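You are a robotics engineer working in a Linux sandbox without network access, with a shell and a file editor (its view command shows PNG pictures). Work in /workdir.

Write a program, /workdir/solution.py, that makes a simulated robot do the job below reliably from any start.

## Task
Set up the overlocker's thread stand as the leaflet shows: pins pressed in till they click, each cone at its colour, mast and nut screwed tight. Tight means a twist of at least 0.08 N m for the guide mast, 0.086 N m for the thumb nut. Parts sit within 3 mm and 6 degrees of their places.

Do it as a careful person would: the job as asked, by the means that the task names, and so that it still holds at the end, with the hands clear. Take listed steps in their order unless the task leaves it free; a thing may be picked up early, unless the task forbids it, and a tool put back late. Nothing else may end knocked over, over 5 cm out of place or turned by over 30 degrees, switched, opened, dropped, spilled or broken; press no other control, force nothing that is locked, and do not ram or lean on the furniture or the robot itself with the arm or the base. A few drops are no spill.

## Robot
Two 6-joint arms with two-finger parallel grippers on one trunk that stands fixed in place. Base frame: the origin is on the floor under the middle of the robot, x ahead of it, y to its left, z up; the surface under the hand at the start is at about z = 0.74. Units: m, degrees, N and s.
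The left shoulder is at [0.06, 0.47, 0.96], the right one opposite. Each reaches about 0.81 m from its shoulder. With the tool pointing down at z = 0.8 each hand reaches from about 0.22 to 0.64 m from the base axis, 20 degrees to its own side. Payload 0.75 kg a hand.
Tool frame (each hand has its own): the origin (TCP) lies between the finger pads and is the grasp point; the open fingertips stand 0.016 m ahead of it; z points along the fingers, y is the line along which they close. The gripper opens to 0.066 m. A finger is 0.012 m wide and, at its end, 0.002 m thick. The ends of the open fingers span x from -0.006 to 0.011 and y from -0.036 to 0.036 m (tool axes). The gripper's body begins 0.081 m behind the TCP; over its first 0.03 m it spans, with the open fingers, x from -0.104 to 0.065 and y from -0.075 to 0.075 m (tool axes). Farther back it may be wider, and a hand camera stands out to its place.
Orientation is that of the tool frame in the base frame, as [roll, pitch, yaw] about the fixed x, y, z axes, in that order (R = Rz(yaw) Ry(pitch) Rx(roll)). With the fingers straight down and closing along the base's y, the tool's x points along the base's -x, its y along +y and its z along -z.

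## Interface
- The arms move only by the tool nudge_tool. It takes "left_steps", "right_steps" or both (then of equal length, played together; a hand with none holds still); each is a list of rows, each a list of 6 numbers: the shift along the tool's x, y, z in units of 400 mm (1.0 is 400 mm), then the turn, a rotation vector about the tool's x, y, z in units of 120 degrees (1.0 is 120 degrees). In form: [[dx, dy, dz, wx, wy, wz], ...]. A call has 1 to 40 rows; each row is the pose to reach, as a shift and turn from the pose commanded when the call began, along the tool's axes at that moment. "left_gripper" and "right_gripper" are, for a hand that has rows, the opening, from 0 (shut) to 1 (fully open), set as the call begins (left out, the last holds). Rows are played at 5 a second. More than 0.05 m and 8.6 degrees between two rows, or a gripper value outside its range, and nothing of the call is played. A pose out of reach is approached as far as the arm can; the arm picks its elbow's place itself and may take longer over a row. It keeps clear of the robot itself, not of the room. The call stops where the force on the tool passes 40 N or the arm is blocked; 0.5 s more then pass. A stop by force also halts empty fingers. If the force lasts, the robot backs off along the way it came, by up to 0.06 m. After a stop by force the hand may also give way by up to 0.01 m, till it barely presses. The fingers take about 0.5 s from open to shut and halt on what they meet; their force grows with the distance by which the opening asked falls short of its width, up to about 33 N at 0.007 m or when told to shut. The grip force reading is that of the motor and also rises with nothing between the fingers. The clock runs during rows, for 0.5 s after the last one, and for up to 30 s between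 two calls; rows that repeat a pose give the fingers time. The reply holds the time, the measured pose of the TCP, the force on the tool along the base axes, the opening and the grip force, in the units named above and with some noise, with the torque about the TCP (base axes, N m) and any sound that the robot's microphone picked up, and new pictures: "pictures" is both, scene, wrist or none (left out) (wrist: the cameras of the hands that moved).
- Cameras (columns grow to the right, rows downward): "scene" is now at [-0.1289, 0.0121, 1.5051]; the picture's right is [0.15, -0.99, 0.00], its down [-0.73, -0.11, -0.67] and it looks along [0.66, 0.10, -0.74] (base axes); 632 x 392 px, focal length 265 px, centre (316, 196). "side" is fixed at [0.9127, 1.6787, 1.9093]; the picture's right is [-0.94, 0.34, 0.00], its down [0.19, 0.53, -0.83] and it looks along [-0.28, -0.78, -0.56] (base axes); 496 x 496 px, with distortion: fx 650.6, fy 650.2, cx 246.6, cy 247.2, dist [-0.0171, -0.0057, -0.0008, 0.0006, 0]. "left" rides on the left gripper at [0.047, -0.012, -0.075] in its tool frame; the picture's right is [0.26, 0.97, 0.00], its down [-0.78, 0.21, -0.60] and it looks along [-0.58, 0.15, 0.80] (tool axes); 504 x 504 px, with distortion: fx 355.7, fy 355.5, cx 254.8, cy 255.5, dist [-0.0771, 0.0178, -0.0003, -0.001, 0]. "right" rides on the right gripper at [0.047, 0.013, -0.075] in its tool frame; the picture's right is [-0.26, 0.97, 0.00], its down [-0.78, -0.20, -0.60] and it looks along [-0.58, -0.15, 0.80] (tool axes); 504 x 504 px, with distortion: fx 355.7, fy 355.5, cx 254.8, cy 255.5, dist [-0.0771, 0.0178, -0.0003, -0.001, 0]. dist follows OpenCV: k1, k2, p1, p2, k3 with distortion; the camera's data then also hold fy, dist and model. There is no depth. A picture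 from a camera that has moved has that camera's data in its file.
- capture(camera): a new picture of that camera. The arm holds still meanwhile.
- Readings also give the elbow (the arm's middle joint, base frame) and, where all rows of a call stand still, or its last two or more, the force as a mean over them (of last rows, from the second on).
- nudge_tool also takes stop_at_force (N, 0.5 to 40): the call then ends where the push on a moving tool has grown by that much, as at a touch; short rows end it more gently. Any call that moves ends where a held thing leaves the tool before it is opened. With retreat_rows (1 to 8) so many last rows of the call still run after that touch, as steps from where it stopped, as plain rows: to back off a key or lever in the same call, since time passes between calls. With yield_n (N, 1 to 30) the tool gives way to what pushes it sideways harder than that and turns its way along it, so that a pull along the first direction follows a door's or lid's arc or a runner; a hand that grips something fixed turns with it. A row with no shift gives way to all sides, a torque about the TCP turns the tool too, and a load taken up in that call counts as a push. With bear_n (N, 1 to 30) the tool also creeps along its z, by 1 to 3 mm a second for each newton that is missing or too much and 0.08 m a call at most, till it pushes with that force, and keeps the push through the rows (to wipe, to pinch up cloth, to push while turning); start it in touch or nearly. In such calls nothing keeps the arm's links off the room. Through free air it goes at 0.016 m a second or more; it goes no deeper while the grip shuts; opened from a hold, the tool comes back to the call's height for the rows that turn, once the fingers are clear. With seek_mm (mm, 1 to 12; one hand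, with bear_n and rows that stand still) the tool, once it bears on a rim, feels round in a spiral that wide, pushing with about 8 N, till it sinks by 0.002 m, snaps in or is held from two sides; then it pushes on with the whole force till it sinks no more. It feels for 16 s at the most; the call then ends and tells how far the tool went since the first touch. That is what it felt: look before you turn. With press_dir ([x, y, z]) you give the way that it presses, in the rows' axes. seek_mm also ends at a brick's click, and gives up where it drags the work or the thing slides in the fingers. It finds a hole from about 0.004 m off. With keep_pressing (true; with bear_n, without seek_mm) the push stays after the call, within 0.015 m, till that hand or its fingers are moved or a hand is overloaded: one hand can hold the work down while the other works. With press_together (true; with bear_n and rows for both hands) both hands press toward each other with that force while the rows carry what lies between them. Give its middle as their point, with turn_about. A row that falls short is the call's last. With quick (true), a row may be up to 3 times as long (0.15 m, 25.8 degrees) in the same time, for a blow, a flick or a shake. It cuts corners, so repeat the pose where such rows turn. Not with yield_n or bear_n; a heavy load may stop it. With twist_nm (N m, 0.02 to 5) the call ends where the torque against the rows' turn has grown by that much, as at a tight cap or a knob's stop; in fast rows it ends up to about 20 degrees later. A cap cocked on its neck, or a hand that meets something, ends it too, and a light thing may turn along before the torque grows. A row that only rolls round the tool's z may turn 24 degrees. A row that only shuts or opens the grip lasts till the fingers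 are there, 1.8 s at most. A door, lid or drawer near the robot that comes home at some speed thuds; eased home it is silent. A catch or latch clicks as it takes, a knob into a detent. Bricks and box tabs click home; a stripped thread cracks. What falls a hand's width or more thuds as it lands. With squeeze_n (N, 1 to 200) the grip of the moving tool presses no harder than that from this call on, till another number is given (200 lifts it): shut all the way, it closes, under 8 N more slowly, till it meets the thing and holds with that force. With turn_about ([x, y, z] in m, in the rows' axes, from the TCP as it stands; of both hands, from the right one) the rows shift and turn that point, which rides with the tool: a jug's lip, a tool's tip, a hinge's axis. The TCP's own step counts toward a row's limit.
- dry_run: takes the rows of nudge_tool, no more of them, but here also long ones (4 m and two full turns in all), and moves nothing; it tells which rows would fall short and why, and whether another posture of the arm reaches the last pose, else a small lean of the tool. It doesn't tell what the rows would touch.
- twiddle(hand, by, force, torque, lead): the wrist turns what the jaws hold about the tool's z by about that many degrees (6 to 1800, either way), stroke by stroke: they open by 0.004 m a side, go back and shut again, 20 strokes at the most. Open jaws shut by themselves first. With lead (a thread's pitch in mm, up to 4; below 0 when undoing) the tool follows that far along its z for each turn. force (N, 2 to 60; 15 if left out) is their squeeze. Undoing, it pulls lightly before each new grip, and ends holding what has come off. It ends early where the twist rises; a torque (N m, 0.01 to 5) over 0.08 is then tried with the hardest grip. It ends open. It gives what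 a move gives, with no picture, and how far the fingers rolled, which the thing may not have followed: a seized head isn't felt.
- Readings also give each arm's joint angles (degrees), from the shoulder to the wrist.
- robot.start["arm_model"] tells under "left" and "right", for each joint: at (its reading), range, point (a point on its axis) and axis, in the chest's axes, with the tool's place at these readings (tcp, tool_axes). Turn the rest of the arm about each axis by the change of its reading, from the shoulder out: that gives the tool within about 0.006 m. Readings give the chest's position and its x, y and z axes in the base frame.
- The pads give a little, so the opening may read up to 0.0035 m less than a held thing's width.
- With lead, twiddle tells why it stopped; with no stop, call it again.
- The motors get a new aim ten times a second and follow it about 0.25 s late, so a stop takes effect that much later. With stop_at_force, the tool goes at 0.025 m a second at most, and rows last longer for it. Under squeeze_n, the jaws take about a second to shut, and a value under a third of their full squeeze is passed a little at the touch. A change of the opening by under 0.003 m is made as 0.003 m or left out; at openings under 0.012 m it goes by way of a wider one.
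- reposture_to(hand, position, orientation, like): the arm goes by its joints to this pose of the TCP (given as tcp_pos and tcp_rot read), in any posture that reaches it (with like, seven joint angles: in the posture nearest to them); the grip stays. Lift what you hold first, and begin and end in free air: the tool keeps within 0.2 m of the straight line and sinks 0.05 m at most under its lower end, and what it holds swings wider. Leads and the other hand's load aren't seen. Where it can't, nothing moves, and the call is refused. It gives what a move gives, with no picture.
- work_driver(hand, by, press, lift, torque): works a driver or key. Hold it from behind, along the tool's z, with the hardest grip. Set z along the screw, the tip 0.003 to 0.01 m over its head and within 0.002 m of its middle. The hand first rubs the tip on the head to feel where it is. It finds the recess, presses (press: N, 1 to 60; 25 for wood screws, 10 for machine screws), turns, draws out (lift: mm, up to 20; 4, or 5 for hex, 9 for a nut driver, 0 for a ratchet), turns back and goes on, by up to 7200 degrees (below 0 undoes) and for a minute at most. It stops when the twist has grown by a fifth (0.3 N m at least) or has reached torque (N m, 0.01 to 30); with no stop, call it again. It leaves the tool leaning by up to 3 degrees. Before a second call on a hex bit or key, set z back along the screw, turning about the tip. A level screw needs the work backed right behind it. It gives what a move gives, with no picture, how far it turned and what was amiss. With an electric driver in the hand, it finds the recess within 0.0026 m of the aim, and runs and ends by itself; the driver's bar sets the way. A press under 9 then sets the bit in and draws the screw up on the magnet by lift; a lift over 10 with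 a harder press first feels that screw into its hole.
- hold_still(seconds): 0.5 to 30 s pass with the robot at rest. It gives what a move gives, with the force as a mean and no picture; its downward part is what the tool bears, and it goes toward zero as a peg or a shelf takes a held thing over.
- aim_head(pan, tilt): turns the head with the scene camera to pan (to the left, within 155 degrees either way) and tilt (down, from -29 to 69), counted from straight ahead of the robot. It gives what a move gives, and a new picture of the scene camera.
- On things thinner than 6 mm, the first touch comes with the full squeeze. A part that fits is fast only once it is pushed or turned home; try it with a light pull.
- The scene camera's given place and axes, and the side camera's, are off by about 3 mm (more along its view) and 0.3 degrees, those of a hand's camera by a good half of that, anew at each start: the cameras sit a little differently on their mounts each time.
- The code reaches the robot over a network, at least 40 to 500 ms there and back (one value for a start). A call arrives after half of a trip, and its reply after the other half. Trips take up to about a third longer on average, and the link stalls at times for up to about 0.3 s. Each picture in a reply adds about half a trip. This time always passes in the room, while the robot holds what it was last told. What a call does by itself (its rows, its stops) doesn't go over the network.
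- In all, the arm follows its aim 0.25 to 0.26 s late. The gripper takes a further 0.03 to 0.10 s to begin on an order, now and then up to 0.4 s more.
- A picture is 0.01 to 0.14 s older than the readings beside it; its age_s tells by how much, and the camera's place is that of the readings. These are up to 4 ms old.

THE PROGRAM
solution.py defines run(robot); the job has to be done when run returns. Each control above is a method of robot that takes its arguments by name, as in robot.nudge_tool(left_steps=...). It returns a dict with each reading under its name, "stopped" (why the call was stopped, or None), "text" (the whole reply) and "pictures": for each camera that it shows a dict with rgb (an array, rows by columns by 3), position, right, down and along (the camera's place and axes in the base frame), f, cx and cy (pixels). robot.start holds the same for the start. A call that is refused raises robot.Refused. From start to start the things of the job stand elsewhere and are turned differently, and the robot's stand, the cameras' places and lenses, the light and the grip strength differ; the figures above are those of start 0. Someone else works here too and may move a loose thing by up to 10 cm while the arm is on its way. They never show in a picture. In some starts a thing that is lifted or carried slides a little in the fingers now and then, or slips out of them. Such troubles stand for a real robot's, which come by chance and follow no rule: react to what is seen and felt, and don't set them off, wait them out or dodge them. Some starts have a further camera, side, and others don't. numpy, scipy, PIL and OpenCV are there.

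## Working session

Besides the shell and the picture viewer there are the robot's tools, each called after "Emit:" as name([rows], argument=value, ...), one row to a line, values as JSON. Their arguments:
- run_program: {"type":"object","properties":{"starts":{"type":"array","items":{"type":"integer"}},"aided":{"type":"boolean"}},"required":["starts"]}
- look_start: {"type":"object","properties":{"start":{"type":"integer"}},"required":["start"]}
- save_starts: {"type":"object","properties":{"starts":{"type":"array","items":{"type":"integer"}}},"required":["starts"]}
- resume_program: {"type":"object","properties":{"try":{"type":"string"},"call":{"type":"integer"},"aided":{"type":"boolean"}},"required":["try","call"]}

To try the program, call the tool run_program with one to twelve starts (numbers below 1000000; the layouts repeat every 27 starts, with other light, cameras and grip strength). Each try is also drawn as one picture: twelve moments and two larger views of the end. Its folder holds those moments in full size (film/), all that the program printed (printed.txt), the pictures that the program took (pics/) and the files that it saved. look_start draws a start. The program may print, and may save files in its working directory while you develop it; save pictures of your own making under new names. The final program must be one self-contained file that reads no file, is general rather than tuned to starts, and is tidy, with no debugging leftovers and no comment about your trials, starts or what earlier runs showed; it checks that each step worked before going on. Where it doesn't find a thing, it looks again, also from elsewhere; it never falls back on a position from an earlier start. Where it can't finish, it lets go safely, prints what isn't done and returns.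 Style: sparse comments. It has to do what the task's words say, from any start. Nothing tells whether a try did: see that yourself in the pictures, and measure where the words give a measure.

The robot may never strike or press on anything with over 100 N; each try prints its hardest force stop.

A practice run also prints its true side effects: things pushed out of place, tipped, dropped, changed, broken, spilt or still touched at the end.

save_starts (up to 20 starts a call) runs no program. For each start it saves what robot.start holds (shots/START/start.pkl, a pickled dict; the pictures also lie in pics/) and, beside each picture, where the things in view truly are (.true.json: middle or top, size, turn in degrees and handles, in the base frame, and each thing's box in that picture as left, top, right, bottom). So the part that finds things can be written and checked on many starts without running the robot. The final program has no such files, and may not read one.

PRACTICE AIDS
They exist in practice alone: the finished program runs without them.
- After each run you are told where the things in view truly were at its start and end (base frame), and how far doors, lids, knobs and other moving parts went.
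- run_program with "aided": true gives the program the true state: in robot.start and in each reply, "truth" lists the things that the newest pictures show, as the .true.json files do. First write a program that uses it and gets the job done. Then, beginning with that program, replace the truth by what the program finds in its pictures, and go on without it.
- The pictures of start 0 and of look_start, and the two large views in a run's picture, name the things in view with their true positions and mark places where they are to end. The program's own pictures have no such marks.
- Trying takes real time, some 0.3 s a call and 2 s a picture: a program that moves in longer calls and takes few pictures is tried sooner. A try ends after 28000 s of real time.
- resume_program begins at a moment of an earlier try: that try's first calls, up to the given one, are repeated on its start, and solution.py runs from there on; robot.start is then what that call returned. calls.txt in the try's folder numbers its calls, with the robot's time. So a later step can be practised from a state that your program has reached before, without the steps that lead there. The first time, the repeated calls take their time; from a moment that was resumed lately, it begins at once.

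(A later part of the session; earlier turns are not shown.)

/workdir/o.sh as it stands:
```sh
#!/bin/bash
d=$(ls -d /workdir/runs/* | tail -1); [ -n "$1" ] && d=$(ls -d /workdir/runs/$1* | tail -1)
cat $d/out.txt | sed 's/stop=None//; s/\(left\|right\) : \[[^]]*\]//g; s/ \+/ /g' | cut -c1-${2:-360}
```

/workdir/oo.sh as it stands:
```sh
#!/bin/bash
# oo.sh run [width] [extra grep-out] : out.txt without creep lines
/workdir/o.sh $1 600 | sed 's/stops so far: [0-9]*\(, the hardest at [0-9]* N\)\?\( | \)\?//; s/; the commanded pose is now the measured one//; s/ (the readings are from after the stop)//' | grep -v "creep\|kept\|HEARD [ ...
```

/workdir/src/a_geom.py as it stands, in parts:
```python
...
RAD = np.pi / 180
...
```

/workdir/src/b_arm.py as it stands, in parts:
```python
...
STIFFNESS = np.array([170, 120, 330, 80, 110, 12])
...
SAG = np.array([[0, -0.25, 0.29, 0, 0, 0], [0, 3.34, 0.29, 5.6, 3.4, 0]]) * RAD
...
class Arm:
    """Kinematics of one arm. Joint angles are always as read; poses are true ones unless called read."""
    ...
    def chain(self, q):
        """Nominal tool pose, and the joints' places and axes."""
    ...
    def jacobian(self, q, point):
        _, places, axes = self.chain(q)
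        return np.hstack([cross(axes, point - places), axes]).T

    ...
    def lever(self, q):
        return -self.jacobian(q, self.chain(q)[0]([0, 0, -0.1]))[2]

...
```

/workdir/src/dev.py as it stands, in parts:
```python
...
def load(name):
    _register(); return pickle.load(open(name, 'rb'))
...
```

```bash
cd /workdir; ./oo.sh 047_start35 170 "stroke\|anchor" > /tmp/o.txt; grep -n "STEP put nut" /tmp/o.txt; sed -n '/STEP put nut/,$p' /tmp/o.txt | head -70
```

```text
313:STEP put nut 1 of 1 in its place
STEP put nut 1 of 1 in its place
fetch nut 0 [5.0] 1695.5
pick nut right tilt 45 (49, (0.74), ([-0.03, -0.68, 0.35]), 'T:-2.1,1.1,z0.3,tilt0/0.0') None
 gripped 0.0282 26.2 [-1.47 1.31 -0.81]
 held 56 0.69 [ 1.45 0.67 -0.02] [ 1.03 -1.1 -0.01] T:0.2,0.3,z0.9,tilt1/1.9
 held 60 0.72 [ 0.1 0.61 -0.18] [ 0.09 -0.11 0. ] T:-0.5,-0.4,z0.5,tilt1/0.4
 try [-0.22 0.16 -5.37] [ 8.2 12.7 3.9]
 held 54 0.69 [-0.04 -0.05 -0.01] [-0.07 0. 0. ] T:0.5,0.1,z0.5,tilt2/0.2
 in [-0.22 0.15 -5.48] [6.5 8.3 3.5]
 sits nut 81 0.6 [0.48 0.14 5.49] [ 1.39 -2.59 -0.01] T:0.3,0.4,z0.5,tilt0/2.9
 left nut T:0.4,0.3,z6.0,tilt0/0.0
CHECKPOINT nut1 1007 1741.0
STEP set the guide straight
 askew 91 0.96 -0.2 [0.46 0.74 0.12] T:0.7,0.5,z0.2,tilt7/6.4 yaw0
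 askew 91 0.95 -0.8 [0.43 0.72 0.18] T:1.0,0.1,z0.1,tilt7/5.3 yaw-1
 askew 78 0.85 -2.0 [0.39 0.64 0.21] T:1.1,0.9,z-0.3,tilt6/5.0 yaw-2
 askew 39 0.87 -86.7 [1.19 0.63 0.23] T:0.6,-1.3,z0.2,tilt3/3.0 yaw-86
 askew 75 0.77 -86.9 [1.06 0.56 0.15] T:0.5,-0.5,z1.0,tilt1/3.0 yaw-87
 HEARD 1114 stopped in row 19 (left hand): the torque grew by the amount asked
 T:-0.6,0.3,z-0.0,tilt0/0.0 [('uide', -130.0, 0), ('mast', -82.0, 0), (' nut', 131.0, 0)]
 HEARD 1119 stopped in row 6 (left hand): the torque grew by the amount asked
 T:-0.6,0.3,z-0.0,tilt0/0.0 [('uide', -130.0, 0), ('mast', -82.0, 0), (' nut', 131.0, 0)]
 askew 112 0.96 -86.1 [0.47 0.54 0.33] T:0.5,0.8,z0.1,tilt0/0.9 yaw-87
 askew 88 0.93 69.9 [0.59 0.27 0.25] T:-0.8,0.5,z0.6,tilt0/0.9 yaw69
swing 5.3 left [-0.06 -0.06 0. ] 50
 lead [ 3.36 -2.02 1.49] -0.9 [ 4.1 -11.7 -1.8] 0.0177
 lead [ 2.44 -2.76 1.18] -1.8 [-2.1 -1.3 -4.4] 0.018
 lead [-0.13 -1.91 -1.86] -1.8 [-2.8 4. -4.8] 0.0177
 lead [-0.94 -0.93 -3.94] -1.1 [-2.5 5.2 -2.7] 0.0177
 lead [-0.8 0.19 -4.97] -0.0 [-2.1 3.1 0.6] 0.0177
 askew 91 0.94 23.4 [0.67 0.51 0.1 ] T:0.6,0.9,z0.2,tilt0/0.7 yaw23
swing 0.7 left [-0.09 -0.06 0. ] 1
 lead [ 0.27 1.63 -1.23] 1.4 [ 8.4 -11.7 2.4] 0.0168
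 lead [0.69 0.03 0.06] 0.5 [ 9.3 -11.5 1.2] 0.0168
 askew 93 0.96 2.0 [0.5 0.7 0.1] T:0.3,0.9,z0.1,tilt0/1.2 yaw2
CHECKPOINT set 1182 2062.9
STEP screw the nut tight
 HEARD 1191 stopped in row 14 (left hand): the torque grew by the amount asked
 T:-0.6,0.3,z-0.0,tilt0/0.0 [('uide', -130.0, 0), ('mast', -82.0, 0), (' nut', 131.0, 0)]
 HEARD 1196 stopped in row 8 (left hand): the torque grew by the amount asked
 T:-0.6,0.3,z-0.0,tilt0/0.0 [('uide', -130.0, 0), ('mast', -82.0, 0), (' nut', 131.0, 0)]
CHECKPOINT nutT 1200 2093.0
STEP check the stand
 askew 56 0.93 -86.1 [0.94 0.72 0.4 ] T:0.6,0.6,z0.4,tilt0/1.4 yaw-87
TROUBLE check the stand : the guide is askew @ inspect 1202
RECOVER
 base found 458 0.94 [ 0.06 -0.1 -0.04]
 sits guide 249 0.83 [-1.07 -0.68 -0.59] [ 0.02 1.54 -0.91] T:1.1,0.7,z0.3,tilt0/0.8 yaw-87
stock []
CHECKPOINT rec1230 1230 2141.7
STEP set the guide straight
 askew 73 0.72 -86.7 [1.08 1.02 0.44] T:0.3,-0.1,z0.6,tilt0/1.8 yaw-87
 askew 86 0.93 69.4 [0.59 0.27 0.25] T:-0.5,0.5,z0.7,tilt0/0.8 yaw69
swing 5.0 left [-0.06 -0.06 0. ] 50
 lead [ 0.47 0.48 -0.83] 0.6 [ 4.5 -11.8 -1.5] 0.0177
 askew 92 0.95 25.0 [0.68 0.5 0.1 ] T:-0.1,1.2,z1.0,tilt0/0.6 yaw25
swing 0.7 left [-0.09 -0.06 0. ] 1
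 lead [-0.02 0.57 -0.47] 0.4 [ 7.6 -10.1 1.3] 0.0186
 askew 92 0.95 2.2 [0.51 0.7 0.11] T:0.2,0.8,z0.3,tilt0/1.4 yaw2
CHECKPOINT set 1285 2236.0
STEP screw the nut tight
 HEARD 1296 stopped in row 14 (left hand): the torque grew by the amount asked
 T:-0.6,0.3,z-0.0,tilt0/0.0 [('uide', -122.0, 0), ('mast', -74.0, 0), (' nut', 139.0, 0)]
 HEARD 1301 stopped in row 6 (left hand): the torque grew by the amount asked
 T:-0.6,0.3,z-0.0,tilt0/0.0 [('uide', -130.0, 0), ('mast', -82.0, 0), (' nut', 131.0, 0)]
CHECKPOINT nutT 1305 2267.5
STEP check the stand
 askew 56 0.93 -86.0 [0.94 0.72 0.4 ] T:0.7,0.7,z0.3,tilt0/1.5 yaw-87
TROUBLE check the stand : the guide is askew @ inspect 1307
RECOVER
```

```bash
cd /workdir; for d in runs/04[0-7]*; do if grep -q askew $d/out.txt 2>/dev/null; then echo "== $d"; grep -h "askew [0-9]\|^  stroke\|^swing\|^STEP s\|^STEP ch" $d/out.txt | sed -n '/STEP set/,$p' | awk '/askew/{n=split($0,a,"tilt"); printf "[%s %s] ", $4, a[2]} /stroke/{printf "s%s ", $2} /^swing/{printf "SW "} /^STEP/{printf "| "}' | cut -c1-600; echo; fi; done
```

```text
== runs/040_start13

== runs/041_start13
| [-0.9 6/6.1 yaw-1] s150 s150 s32 [-0.5 6/6.0 yaw0] s150 s150 s29 [-2.4 6/5.8 yaw-2] s150 s150 s9 [-24.8 1/6.0 yaw-31] [-38.7 1/4.0 yaw-31] | [-30.3 1/2.5 yaw-31] s83 [-23.7 0/6.7 yaw-31] [-33.7 0/3.2 yaw-31] | [-24.4 0/4.0 yaw-31] [-43.8 0/2.5 yaw-31] 

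== runs/042_start1
| [-1.1 7/6.2 yaw-1] s150 s150 s41 [-1.1 7/6.4 yaw-1] s150 s150 s46 [-5.6 5/4.6 yaw-5] s150 s78 [-24.8 2/1.6 yaw-25] SW [0.3 2/3.4 yaw1] s144 [-1.0 0/0.1 yaw-1] | s150 s24 | [0.1 0/0.2 yaw0] 

== runs/042_start10
| [0.2 6/5.9 yaw0] s150 s150 s17 [0.2 6/5.8 yaw1] s150 s150 s15 [-0.6 6/5.5 yaw0] s150 s141 [-25.3 2/1.7 yaw-25] SW [0.0 2/1.9 yaw0] | s150 s150 s24 | [-0.8 0/0.6 yaw-1] 

== runs/042_start12
| [1.0 7/6.2 yaw1] s150 s150 s42 [0.0 7/6.6 yaw0] s150 s150 s46 [-3.8 5/4.7 yaw-4] s150 s83 [-22.2 2/1.8 yaw-22] SW [-0.2 2/3.7 yaw0] s150 s19 s24 [-1.9 0/0.2 yaw-2] | [-1.9 0/0.4 yaw-2] 

== runs/042_start14
| [0.3 6/4.9 yaw1] s150 s99 [0.1 6/6.4 yaw0] s150 s150 s46 [-0.5 7/6.2 yaw0] s150 s150 s38 [-33.5 2/0.7 yaw-33] SW [0.5 2/3.4 yaw1] s148 s24 [-0.8 0/0.2 yaw0] | [-0.7 0/0.4 yaw0] 

== runs/042_start4
| [0.5 6/6.2 yaw0] s150 s150 s38 [0.6 6/5.8 yaw1] s150 s150 s12 [-1.4 6/2.9 yaw-1] s110 [-15.5 4/3.4 yaw-15] s144 [-23.0 2/1.7 yaw-23] SW [0.5 2/2.3 yaw1] s72 [-0.2 1/1.5 yaw0] | s150 s24 | [-1.4 0/1.4 yaw-1] 

== runs/042_start5
| [-111.2 90/0.1 yaw-1] [161.6 90/6.1 yaw-1] | [-2.7 90/6.5 yaw-1] [158.3 90/2.4 yaw-1] | [-97.4 90/0.0 yaw-1] [152.1 90/2.1 yaw-1] 

== runs/042_start6
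| [1.6 7/6.8 yaw2] s150 s150 s46 [2.0 7/6.8 yaw2] s150 s150 s46 [0.3 6/6.3 yaw0] s150 s150 s45 [-15.2 1/1.7 yaw-15] SW [0.3 1/2.0 yaw0] | s150 s24 | [-1.8 0/0.8 yaw-2] 

== runs/042_start7
| [2.4 7/6.6 yaw2] s150 s150 s46 [3.1 7/6.4 yaw3] s150 s150 s46 [1.1 5/5.4 yaw1] s150 s134 [-20.0 1/0.7 yaw-20] SW [0.2 1/3.7 yaw0] s150 s24 [-3.8 0/0.7 yaw-4] s-75 [146.7 0/0.8 yaw147] SW [101.3 0/0.3 yaw101] SW [55.3 0/0.4 yaw55] SW [10.3 0/0.6 yaw10] SW [1.2 0/1.7 yaw1] | s150 s24 | [-4.1 0/1.0 yaw-4] | [-4.2 0/1.0 yaw-4] s-75 [146.2 0/0.6 yaw146] SW [100.2 0/0.4 yaw100] SW [54.7 0/0.3 yaw54] SW [9.5 0/1.7 yaw9] SW [1.2 0/0.7 yaw1] | s150 s24 | [-4.3 0/0.8 yaw-4] | [-4.3 0/0.8 yaw-4] s-75 [145.4 0/0.6 yaw145] SW [99.4 0/0.3 yaw99] SW [54.5 0/0.1 yaw54] SW [9.4 0/0.6 yaw9] SW [1.1 0/1.7 yaw1

== runs/047_start27
| [0.7 6/4.7 yaw1] s150 s84 [1.5 7/5.7 yaw1] s150 s150 s7 [1.5 7/4.6 yaw2] s150 s78 [-20.2 4/3.6 yaw-20] s150 s10 [-21.7 2/1.6 yaw-22] SW [-0.1 2/2.4 yaw0] s78 [-0.6 1/0.4 yaw-1] SW [0.7 1/0.9 yaw1] | s150 s24 | [-0.7 0/0.7 yaw0] 

== runs/047_start35
| [-0.2 7/6.4 yaw0] s150 s150 s46 [-0.8 7/5.3 yaw-1] s150 s129 [-2.0 6/5.0 yaw-2] s150 s104 [-86.7 3/3.0 yaw-86] s120 [-86.9 1/3.0 yaw-87] s118 s24 [-86.1 0/0.9 yaw-87] s-75 [69.9 0/0.9 yaw69] SW [23.4 0/0.7 yaw23] SW [2.0 0/1.2 yaw2] | s150 s24 | [-86.1 0/1.4 yaw-87] | [-86.7 0/1.8 yaw-87] s-75 [69.4 0/0.8 yaw69] SW [25.0 0/0.6 yaw25] SW [2.2 0/1.4 yaw2] | s150 s24 | [-86.0 0/1.5 yaw-87] | [-86.7 0/0.7 yaw-87] s-75 [69.1 0/0.9 yaw69] SW [23.6 0/0.5 yaw23] SW [1.4 0/0.4 yaw1] | s150 s24 | [-86.1 0/1.5 yaw-87] | [-86.2 0/1.3 yaw-87] s-75 [68.8 0/1.0 yaw69] SW [24.3 0/0.6 yaw24] SW [1.9 0/0.5 ya

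== runs/047_start36
| [0.7 7/5.2 yaw1] s150 s123 [1.2 7/6.5 yaw1] s150 s150 s46 [0.9 6/5.8 yaw1] s150 s150 s13 [-19.2 2/0.7 yaw-19] SW [0.7 2/3.4 yaw1] s146 [-3.0 0/0.1 yaw-3] SW [1.0 0/0.4 yaw1] | s150 s24 | [-1.5 0/0.5 yaw-1] 

== runs/047_start38
| [-0.1 7/6.1 yaw-1] s150 s150 s31 [-0.6 7/6.4 yaw-1] s150 s150 s46 [-2.8 6/6.0 yaw-3] s150 s150 s22 [-23.4 1/1.6 yaw-24] SW [1.2 2/2.3 yaw1] s71 [0.8 0/0.3 yaw1] | s150 s24 | [1.0 0/1.9 yaw1] 

== runs/047_start42
| [-0.4 6/6.0 yaw-1] s150 s150 s23 [-0.4 6/5.4 yaw0] s150 s135 [-0.6 6/5.4 yaw0] s150 s131 [-28.7 3/1.5 yaw-29] SW [-0.2 3/2.2 yaw0] s65 [-1.1 2/1.1 yaw-1] SW [0.9 2/1.4 yaw1] | s150 s24 | [-2.0 0/0.2 yaw-2] 
```

```bash
cd /workdir; ./oo.sh 047_start40 150 "anchor" | sed -n '/STEP put pin 3/,/STEP press/p' | head -90
```

```text
STEP put pin 3 of 4 in its place
fetch pin 1 [0.4] 563.3
pick pin left tilt 25 (61, (0.81), ([-0.41, 0.13, 0.1 ]), 'T:-1.7,0.8,z0.1,tilt0/0.2') None
 gripped 0.0065 29.6 [0.57 0.24 0.74]
 held 67 0.96 [ 0.48 -1.08 -0.18] [ 0.06 0.35 -0. ] T:-0.2,0.5,z-0.3,tilt0/0.6
 held 64 0.93 [ 0.06 0.05 -0.17] [-0.15 -0.11 -0. ] T:0.4,0.5,z-0.5,tilt0/0.2
 try [ 2.77 -2.17 -0.53] [-5.5 7.1 6.3]
 held 66 0.96 [-2.53 3.37 0.6 ] [3.05 2.04 0.02] T:-0.3,0.5,z0.1,tilt3/3.5
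 held 94 0.83 [-0.42 -0.44 -0.79] [0.29 0.16 0. ] T:-0.0,1.1,z0.5,tilt0/0.3
 try [ 2.08 -1.87 11.11] [ 7.9 -9.3 -0.7]
 held 61 0.78 [ 1.73 -1.22 2.66] [-1.73 -1.5 -0.01] T:0.0,1.0,z-1.4,tilt2/3.4
 held 97 0.84 [-0.81 1.94 -0.63] [ 1.01 0.74 -0. ] T:-0.5,0.3,z-1.8,tilt2/1.3
 try [ 2.66 -3. -0.01] [ 1.2 -0.3 6.6]
 held 71 1.0 [-2.7 3.56 -1.37] [ 2.87 1.79 -0.01] T:0.0,0.7,z0.5,tilt4/4.0
 held 88 0.77 [-0.76 -0.23 -2.11] [0.17 0.23 0. ] T:0.7,1.1,z2.6,tilt0/0.4
 try [ 1.23 -2.25 11.29] [ 0.2 -0.5 0.5]
 held 75 0.93 [0.75 0.44 1.94] [-0.21 -0.12 -0. ] T:0.3,0.1,z0.4,tilt1/0.8
 held 99 0.85 [0.76 0.3 2.52] [ 0.24 0.07 -0. ] T:-1.2,-0.2,z-2.7,tilt0/0.3
 try [ 2.13 -0.74 -1.08] [ 3.7 -3.9 1.4]
 held 69 0.97 [-0.08 -1.75 -2.39] [-0.98 -0.64 -0. ] T:-0.4,0.5,z-0.0,tilt2/1.5
 held 72 0.63 [-1.22 0.8 0.1 ] [0.11 0.25 0. ] T:1.5,-0.2,z0.4,tilt0/0.2
 try [ 1.63 -1.51 -0.3 ] [-2.1 3.9 8.1]
 held 69 0.87 [-1.09 2.64 1.5 ] [2.5 1.58 0. ] T:-0.2,-0.1,z-0.7,tilt1/2.2
 held 101 0.86 [ 1.18 -0.03 -4.13] [-0.68 -0.51 -0. ] T:-1.0,0.4,z2.4,tilt1/1.0
 try [ 0.85 -0.22 1.76] [ 6.2 -8.7 -0.6]
 held 70 0.97 [-0.66 -0.53 2.35] [-0.03 -0.03 0. ] T:-0.3,0.8,z0.8,tilt2/2.0
 held 105 0.9 [-0.13 1.35 0.12] [-0.1 -0.09 -0. ] T:0.6,-0.5,z0.8,tilt0/0.3
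 try [ 1.93 -2.27 -0.63] [-4.1 4.6 5.8]
TROUBLE put pin 3 of 4 in its place : the pin won't go into its place @ mount/thread 405
RECOVER
 base found 789 0.97 [-0.1 0.45 -0.14]
 sits pin 85 0.6 [ 0.42 0.15 11.06] [ 3.31 1.56 -0.04] T:-0.0,-3.8,z39.0,tilt1/3.7
 sits pin 51 0.24 [-0.07 0.59 10.78] [2.03 1.2 0. ] T:71.6,4.4,z-9.7,tilt0/2.4
stock [('pin', [445.0, -19.0, 794.0], 2), ('holder', [396.0, -328.0, 740.0], 0), ('holder', [573.0, -607.0, 740.0], 0), ('holder', [329.0, 270.0, 740.
 sits pin 85 0.6 [ 0.42 0.15 11.06] [ 3.31 1.56 -0.04] T:1.0,-3.8,z41.0,tilt1/3.7
 sits pin 51 0.24 [-0.07 0.59 10.78] [2.03 1.2 0. ] T:71.6,4.4,z-9.7,tilt0/2.4
stock [('pin', [445.0, -19.0, 795.0], 2), ('holder', [396.0, -328.0, 740.0], 0), ('holder', [573.0, -607.0, 740.0], 0), ('holder', [329.0, 270.0, 740.
 sits pin 85 0.6 [ 0.42 0.15 11.06] [ 3.31 1.56 -0.04] T:1.0,-3.8,z42.0,tilt1/3.7
 sits pin 51 0.24 [-0.07 0.59 10.78] [2.03 1.2 0. ] T:71.6,4.4,z-9.7,tilt0/2.4
stock [('pin', [445.0, -20.0, 796.0], 2), ('holder', [396.0, -328.0, 740.0], 0), ('holder', [573.0, -607.0, 740.0], 0), ('holder', [329.0, 270.0, 740.
CHECKPOINT rec430 430 816.5
STEP press pin 3 home
STEP put pin 3 of 4 in its place
 held 65 0.9 [-2.72 1.34 0.29] [ 1.57 2.54 -0.01] T:-0.1,-0.0,z-0.1,tilt3/2.9
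 held 68 0.93 [-0.26 -0.14 -0.12] [ 0.04 0.07 -0. ] T:-0.2,0.2,z0.5,tilt0/0.3
 try [ 0.45 -1.12 7.88] [ 5.9 -9.7 -1.4]
 held 64 0.88 [ 0.2 -0.23 0.31] [-0.06 -0.19 0. ] T:0.5,-0.0,z0.5,tilt1/0.8
 held 77 0.73 [-0.08 -0.56 -7.36] [-0.02 0.03 -0. ] T:0.6,1.3,z7.4,tilt0/0.4
 try [-1.25 -1.97 -4.07] [ 1.3 -2.4 3.2]
 press 3.0 [-1.58 -1.45 -3.75] [0.78 1.46] [-0.2 -1.9 8.8]
 press 5.5 [-1.21 -1.35 -3.84] [1.88 2.47] [-1.5 -0.7 13.5]
 press 8.0 [-0.48 -1.15 -3.79] [2.73 3.42] [-0.5 -1.4 16.3]
 press 10.5 [ 0.78 -1.27 -4.1 ] [3.07 4.22] [ 4.5 -9.2 20.1]
 press 13.0 [ 0.56 -0.79 -4.8 ] [2.53 5.11] [-1.6 -1.1 21.3]
 sits pin 47 0.51 [ 0.67 0.37 11.13] [ 2.68 2.17 -0.01] T:6.2,1.6,z-0.0,tilt11/3.4
 left pin T:8.6,-0.2,z11.0,tilt11/0.0
CHECKPOINT pin3 487 926.6
STEP press pin 3 home
```

```bash
cd /workdir; ls runs/048_start0 runs/049_start0 runs/050_start0 runs/051_start0; ls -t tools | head -12; cat tools/e61.py tools/e62.py 2>/dev/null | head -70; cat tools/off.py
```

```text
runs/048_start0:
calls.txt
film.png
out.txt
printed.txt
solution.py

runs/049_start0:
calls.txt
film.png
id.pkl
out.txt
printed.txt
solution.py

runs/050_start0:
calls.txt
film.png
id.pkl
out.txt
printed.txt
solution.py

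runs/051_start0:
calls.txt
film
film.png
id.pkl
out.txt
pics
printed.txt
solution.py
e63.py
e62.py
tries.py
e61.py
e60.py
held3.py
held2.py
held.py
e51.py
simlie.py
sim.py
j1.py
def main(robot):
    J = Hands(robot); a = J.left; b = J.right
    for arm in J.arms: J.regain_aim(arm, HOME)
    P = Pose((0.45, 0.15, 0.93), tool_axes(a.heading([0.45, 0.15]), 35 * RAD))
    J.follow({a: a.sweep(a.solve(P))})
    u = a.solve(a.foot() @ a.aim); LOG = []
    def go(du, rows=1):
        nonlocal u
        u = u + np.array(du) * RAD
        J.play({a: [u] * rows}); LOG.append((J.reply['clock'], u.copy(), a.q.copy(), {k: v for k, v in J.reply.items() if k.startswith('left')}))
    s = np.array([1, 1, -1, 1, -1, 1.0])
    for k in range(6): go(s * 0.6)
    for step in (0.03, 0.08, 0.2):
        for k in range(16): go(s * step)
    for j in (1, 2, 4, 0, 3):
        for k in range(4): go(s * 0.3)
        for k in range(10): go(s * 0.1 * np.eye(6)[j])
    rng = np.random.default_rng(0)
    for k in range(40): go(s * rng.uniform(0, 0.25, 6))
    for k in range(8): go(-s * 0.6)
    u0 = u + s * np.array([.11, .95, .42, .14, .23, .19]) * RAD
    for k in range(30):
        v = u0 + rng.uniform(-1, 1, 6) * np.array([.1, .8, .35, 0, 0, 0]) * RAD
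        go((v - u) / RAD)
        for i in range(3): go(np.zeros(6))
    pickle.dump(LOG, open('id.pkl', 'wb'))
def creep2(self, arm, point, goal, way, beyond=0.0, fine=False, rows=1, gain=0.8, slow=0.0004):
    owed, patience, seconds, log = 0, 12 * fine, 0.7 + 0.2 * rows, []
    while True:
        miss = goal - arm.pose()(point)
        ahead = miss @ way
        drift = miss - way * ahead
        log.append((miss * 1e3, arm.wound / RAD, arm.q / RAD))
        if ahead + beyond < 0.0005 or owed > 0.003 + max(ahead, 0) or len(log) > 50:
            return log
        step = min(ahead + beyond, np.clip(0.5 * (abs(ahead) - 0.0012), slow, 0.003) if fine else 0.003)
        if patience and 0.001 < ahead < 0.002 and norm(drift) > 0.0003:
            step, patience = ahead - 0.0015, patience - 1
        before = arm.pose()(point)
        by = arm.shift_for(point, gain * drift + way * step, way, seconds)
        self.shift(arm, by, rows)
        log[-1] += (by * 1e3,)
        owed = max(0.9 * owed + step - (arm.pose()(point) - before) @ way, 0)
def main(robot):
    J = Hands(robot); rng = np.random.default_rng(int(robot.start['left_tcp_pos'][0] * 1e4))
    for arm in J.arms: J.regain_aim(arm, HOME)
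    a = J.left; LOG = []
    for k in range(5):
        while True:
            p = np.array([rng.uniform(.33, .58), rng.uniform(0.0, .25), 0.93])
            P = Pose(p, tool_axes(a.heading(p) + rng.uniform(-.6, .6), rng.choice([25, 35, 45]) * RAD)); q = a.solve(P)
            if q is not None and strain(q) < 3: break
        point = P.inv()(P(PAD) - UP * 0.074); goal = P(point)
        J.follow({a: a.sweep(a.solve(P.moved(UP * 0.03)))})
        for mode in ({}, dict(rows=2)):
            J.follow({a: a.line(P.moved(UP * 0.022 + rng.normal(0, 0.001, 3)), 0.008)})
            J.take(robot.hold_still(seconds=6))
            J.follow({a: a.line(P.moved(UP * 0.013), 0.008)})
            log = creep2(J, a, point, goal, -UP, 0.004, True, **mode); LOG.append((mode, log))
            say(mode, (q / RAD).round(), len(log), ' '.join('%.1f/%.1f' % (-l[0][2], norm(l[0][:2])) for l in log))
    pickle.dump(LOG, open('id.pkl', 'wb'))
"""offline: from off import * gives the program's names"""
import glob,os,sys,pickle
sys.path.insert(0,'/workdir/tools')
os.makedirs('/tmp/off',exist_ok=True); _c=os.getcwd(); os.chdir('/tmp/off')
for _f in sorted(glob.glob('/workdir/src/[a-z]_*.py'))+['/workdir/src/dev.py']:
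    exec(compile(open(_f).read(),_f,'exec'))
os.chdir(_c); _out=sys.stdout
from mont import mont
from tab import truth
def use(*fs):
    for f in fs: exec(compile(open(f).read(),f,'exec'),globals())
    return globals()
class Replay:
    class Refused(Exception): pass
    def __init__(s,run): s.L=pickle.load(open(f'/workdir/runs/{run}/log.pkl','rb')); s.start=s.L[0]['reply']; s.n=0
    def __getattr__(s,name):
        def g(**kw):
            s.n+=1; assert s.L[s.n]['call']==name,(s.n,name,s.L[s.n]['call']); return s.L[s.n]['reply']
        return g
def grid(v,o,ex,ey,nx,ny,res,major=0.01):
    """rectified view on a plane with a grid; centre at o"""
    gx,gy=np.meshgrid(np.arange(-nx,nx)*res,-np.arange(-ny,ny)*res)
    u=v.project(np.array(o)+gx[...,None]*ex+gy[...,None]*ey).astype(np.float32)
    im=cv2.remap(v.rgb[:,:,::-1],u[...,0],u[...,1],cv2.INTER_CUBIC)
    m=int(round(major/res))
    im[ny%m::m,::4]=(255,160,0); im[::4,nx%m::m]=(255,160,0); im[ny,::2]=(0,255,0); im[::2,nx]=(0,255,0)
    return im
def overlay(v,model,pose,scale=2,im=None,col=(255,0,255)):
    if im is None: im=cv2.resize(v.rgb[:,:,::-1],None,fx=scale,fy=scale,interpolation=cv2.INTER_CUBIC)
    for kind,e in [model(pose.inv()(v.pose.p))]:
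        for u in v.project(pose(e[:,:3])): cv2.circle(im,tuple(np.round((u+.5)*scale-.5).astype(int).tolist()),1,col,-1)
    return im
def gam(im,g=.55): return (255*(im/255.)**g).astype(np.uint8)
def elev(v,p,nx,ny,res,major=.01):
    d=unit(np.r_[(np.array(p)-v.pose.p)[:2],0]); return grid(v,p,cross(d,UP),UP,nx,ny,res,major)
```

```bash
cd /workdir; cat > /tmp/w.py <<'E'
import sys; sys.path.insert(0,'/workdir/tools')
from off import *
L=pickle.load(open('/workdir/runs/049_start0/id.pkl','rb'))
st=pickle.load(open('/workdir/shots/0/start.pkl','rb')); a=Arm('left',st)
W=[];T=[]
for t,u,q,r in L:
    J=a.jacobian(q,a.chain(q)[0].p); tau=-J.T@np.r_[r['left_contact_force'],r['left_moment']]
    W.append((u-q+SAG[0]+SAG[1]*a.lever(q))/RAD); T.append(tau)
W=np.array(W);T=np.array(T)
for j in range(6):
    c=np.polyfit(T[:,j],W[:,j],1); print(j,'K=%.0f off %.2f resid %.3f spread %.3f'%(1/c[0]/RAD,c[1],np.std(np.polyval(c,T[:,j])-W[:,j]),W[:,j].std()))
for k in list(range(0,150,6))+list(range(152,190)): print(k,W[k],T[k]/STIFFNESS/RAD)
E
python3 /tmp/w.py
```

```text
0 K=-1550 off 0.13 resid 0.097 spread 0.099
1 K=124 off 0.52 resid 0.448 spread 0.645
2 K=432 off 0.03 resid 0.176 spread 0.283
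3 K=7 off -1.05 resid 1.007 spread 1.064
4 K=268 off 0.38 resid 0.187 spread 0.262
5 K=27 off 0.95 resid 1.051 spread 1.054
0 [ 0.06  1.16 -0.78  0.5   0.11 -0.41] [ 0.04 -0.13 -0.58  0.04 -1.03  0.16]
6 [ 0.08  1.08 -0.49  0.26 -0.29  0.16] [ 0.01  0.01 -0.58  0.11 -1.05  0.47]
12 [ 0.17  1.02 -0.23 -0.39 -0.29  0.72] [ 0.11 -0.34 -0.59  0.05 -0.93 -0.07]
18 [ 0.19  0.94 -0.07 -0.11  0.12  0.08] [ 0.13  0.7   0.04  0.02 -0.15 -0.1 ]
24 [ 0.12  1.06 -0.23  0.92 -0.22 -0.7 ] [ 0.16 -0.08 -0.51  0.05 -0.81 -0.04]
30 [ 0.12  1.15 -0.31  0.42  0.   -0.5 ] [ 0.12  0.33 -0.33  0.03 -0.67 -0.1 ]
36 [ 0.19  1.13 -0.4  -0.22 -0.28  0.18] [ 0.09 -0.26 -0.64  0.08 -1.08  0.07]
42 [ 0.11  0.96 -0.37  0.44  0.06 -0.06] [ 0.11 -0.13 -0.58  0.06 -0.96 -0.02]
48 [ 0.15  1.1  -0.52 -0.05  0.07  0.04] [-0.14 -0.1  -0.59  0.01 -1.01 -0.02]
54 [ 0.33  1.   -0.43 -0.33 -0.12  0.56] [ 0.04  0.06 -0.47  0.11 -0.82  0.44]
60 [ 0.25  1.09 -0.28 -0.84  0.36  0.86] [ 0.22  0.3  -0.25  0.07 -0.47  0.07]
66 [ 0.21  1.07 -0.09 -0.25  0.56  0.25] [ 0.06  0.77  0.08  0.04 -0.07  0.21]
72 [ 0.23  1.06 -0.59 -0.55  0.48  0.65] [-0.31  0.55 -0.4  -0.   -0.72  0.11]
78 [ 0.14  0.86 -0.35 -0.23  0.37  0.28] [-0.17  0.42 -0.32  0.02 -0.64  0.12]
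84 [ 0.38  1.07 -0.43 -0.74  0.11  1.06] [-0.15  0.27 -0.46  0.04 -0.81  0.2 ]
90 [ 0.21  0.85 -0.06 -0.45  0.08  0.56] [-0.12  0.35 -0.18  0.01 -0.37  0.05]
96 [ 0.27  1.08 -0.27 -0.75  0.46  1.05] [-0.1   0.88  0.08 -0.   -0.07  0.12]
102 [ 0.21  0.92 -0.36 -0.55  0.38  0.56] [ 0.03  0.26 -0.3  -0.01 -0.54 -0.2 ]
108 [ 0.18  0.81 -0.07  0.57  0.19 -0.64] [ 0.32 -0.   -0.26  0.05 -0.28 -0.11]
114 [ 0.23  1.11 -0.48 -0.36  0.08  0.45] [-0.23  0.35 -0.37  0.03 -0.66  0.24]
120 [ 0.11  0.9  -0.29 -0.03  0.37  0.47] [ 0.12  0.09 -0.46  0.01 -0.67 -0.23]
126 [ 0.05  0.96 -0.12  1.25  0.05 -1.27] [-0.08  0.15 -0.54  0.01 -0.77 -0.13]
132 [ 0.16  1.06 -0.45 -1.82  0.36  2.09] [-0.29  0.5  -0.42  0.02 -0.67  0.14]
138 [ 0.17  1.05 -0.34 -1.32  0.07  1.69] [-0.16  0.3  -0.45  0.   -0.71 -0.12]
144 [ 0.09  1.12 -0.38  0.11  0.12  0.31] [-0.63  0.46 -0.4  -0.03 -0.65 -0.03]
152 [ 0.15  1.07 -0.45 -1.76  0.25  2.09] [-0.17  0.34 -0.45 -0.01 -0.72 -0.19]
153 [ 0.17  1.07 -0.25 -2.34  0.14  2.56] [-0.34  0.5  -0.23  0.   -0.48  0.07]
154 [ 0.15  1.12 -0.22 -0.54  0.05  0.73] [-0.07  0.57 -0.26 -0.02 -0.46 -0.23]
155 [ 0.18  1.24 -0.37 -3.09  0.09  3.07] [-0.38  0.7  -0.26  0.02 -0.51  0.16]
156 [ 0.2   1.19 -0.5  -2.62  0.11  2.78] [-0.41  0.39 -0.41  0.06 -0.68  0.38]
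157 [ 0.16  1.3  -0.5  -1.59  0.12  1.52] [-0.15  0.47 -0.31 -0.01 -0.54 -0.13]
158 [ 0.21  1.24 -0.66 -1.49  0.2   1.38] [-0.61  0.73 -0.35  0.01 -0.69  0.19]
159 [ 0.15  1.24 -0.54 -1.01  0.19  1.29] [-0.23  0.53 -0.39 -0.   -0.65 -0.05]
160 [ 0.14  1.22 -0.44  0.89 -0.02 -0.77] [-0.15  0.73 -0.32 -0.04 -0.56 -0.3 ]
161 [ 0.14  1.11 -0.47 -2.16  0.24  2.26] [-0.58  0.49 -0.32  0.02 -0.62  0.24]
162 [ 0.23  1.13 -0.45 -2.13  0.12  2.28] [-0.34  0.92 -0.3  -0.03 -0.55 -0.16]
163 [ 0.21  1.12 -0.19 -3.33  0.    3.42] [-0.69  0.7  -0.3   0.02 -0.49  0.24]
164 [-0.11  0.52  0.39 -3.92  0.69  3.72] [ 0.13  0.53  0.22 -0.02  0.37 -0.07]
165 [-0.1  -0.11  0.56 -2.42  0.79  2.13] [ 0.11 -0.1   0.26 -0.04  0.43 -0.17]
166 [-0.21 -0.69  0.48 -0.02  0.5  -0.17] [ 0.11 -0.58  0.32 -0.01  0.49  0.03]
167 [-0.15 -1.26  0.48 -0.82  0.38  0.73] [ 0.21 -1.12  0.11 -0.02  0.31 -0.21]
168 [-0.07 -1.32  0.47 -1.43  0.65  1.32] [ 0.38 -1.29  0.26 -0.01  0.57 -0.17]
169 [-0.23 -1.41  0.58  0.06  0.48 -0.39] [ 0.05 -1.21  0.31  0.    0.58  0.12]
170 [-0.14 -1.4   0.48 -1.34  0.57  1.52] [ 0.14 -1.07  0.39  0.03  0.71  0.3 ]
171 [-0.1  -1.45  0.75 -1.15  0.28  1.  ] [-0.07 -0.83  0.42 -0.06  0.72 -0.11]
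172 [-0.03  0.27  0.37 -0.7   0.23  0.51] [0.2  0.38 0.29 0.04 0.29 0.27]
173 [-0.02  0.27  0.36 -0.8   0.33  0.5 ] [-0.01  0.3   0.16  0.02  0.09  0.19]
174 [-0.02  0.28  0.3  -0.8   0.35  0.5 ] [-0.06  0.65  0.27  0.02  0.21  0.27]
175 [-0.02  0.28  0.29 -0.8   0.35  0.5 ] [0.02 0.59 0.23 0.01 0.18 0.17]
176 [ 0.08  0.18 -0.15 -1.91  0.33  2.2 ] [-0.21 -0.   -0.09  0.01 -0.25  0.16]
177 [ 0.08  0.18 -0.16 -2.72  0.42  2.79] [-0.18  0.19 -0.04 -0.02 -0.2  -0.05]
178 [ 0.08  0.18 -0.15 -2.72  0.42  2.79] [-0.12  0.09 -0.01 -0.01 -0.14 -0.  ]
179 [ 0.09  0.18 -0.15 -2.72  0.42  2.79] [ 0.1   0.13 -0.04  0.06 -0.14  0.28]
180 [ 0.16 -0.04  0.14 -2.61  0.54  2.79] [ 0.3   0.04  0.14  0.01  0.12 -0.08]
181 [ 0.16 -0.03  0.14 -2.61  0.54  2.79] [ 0.18 -0.26  0.03  0.01 -0.02 -0.06]
182 [ 0.16 -0.03  0.14 -2.61  0.54  2.79] [ 0.16  0.05  0.11 -0.02  0.08 -0.15]
183 [ 0.15 -0.03  0.13 -2.61  0.54  2.79] [ 0.32 -0.18  0.04 -0.03  0.02 -0.35]
184 [ 0.08 -0.04  0.36 -2.09  0.24  2.31] [ 0.04 -0.15  0.08 -0.01  0.22 -0.06]
185 [ 0.08 -0.02  0.29 -2.08  0.25  2.33] [ 0.07  0.05  0.11 -0.05  0.26 -0.33]
186 [ 0.08 -0.02  0.29 -2.    0.25  2.3 ] [ 0.09 -0.2   0.05  0.01  0.19  0.01]
187 [ 0.08 -0.03  0.29 -2.    0.25  2.3 ] [ 0.03 -0.47  0.   -0.04  0.12 -0.28]
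188 [ 0.01 -0.56  0.09 -0.89  0.33  1.01] [-0.05 -0.84 -0.13  0.01 -0.04  0.06]
189 [ 0.02 -0.56  0.1  -1.21  0.34  1.29] [-0.07 -0.43  0.05  0.03  0.14  0.22]
```

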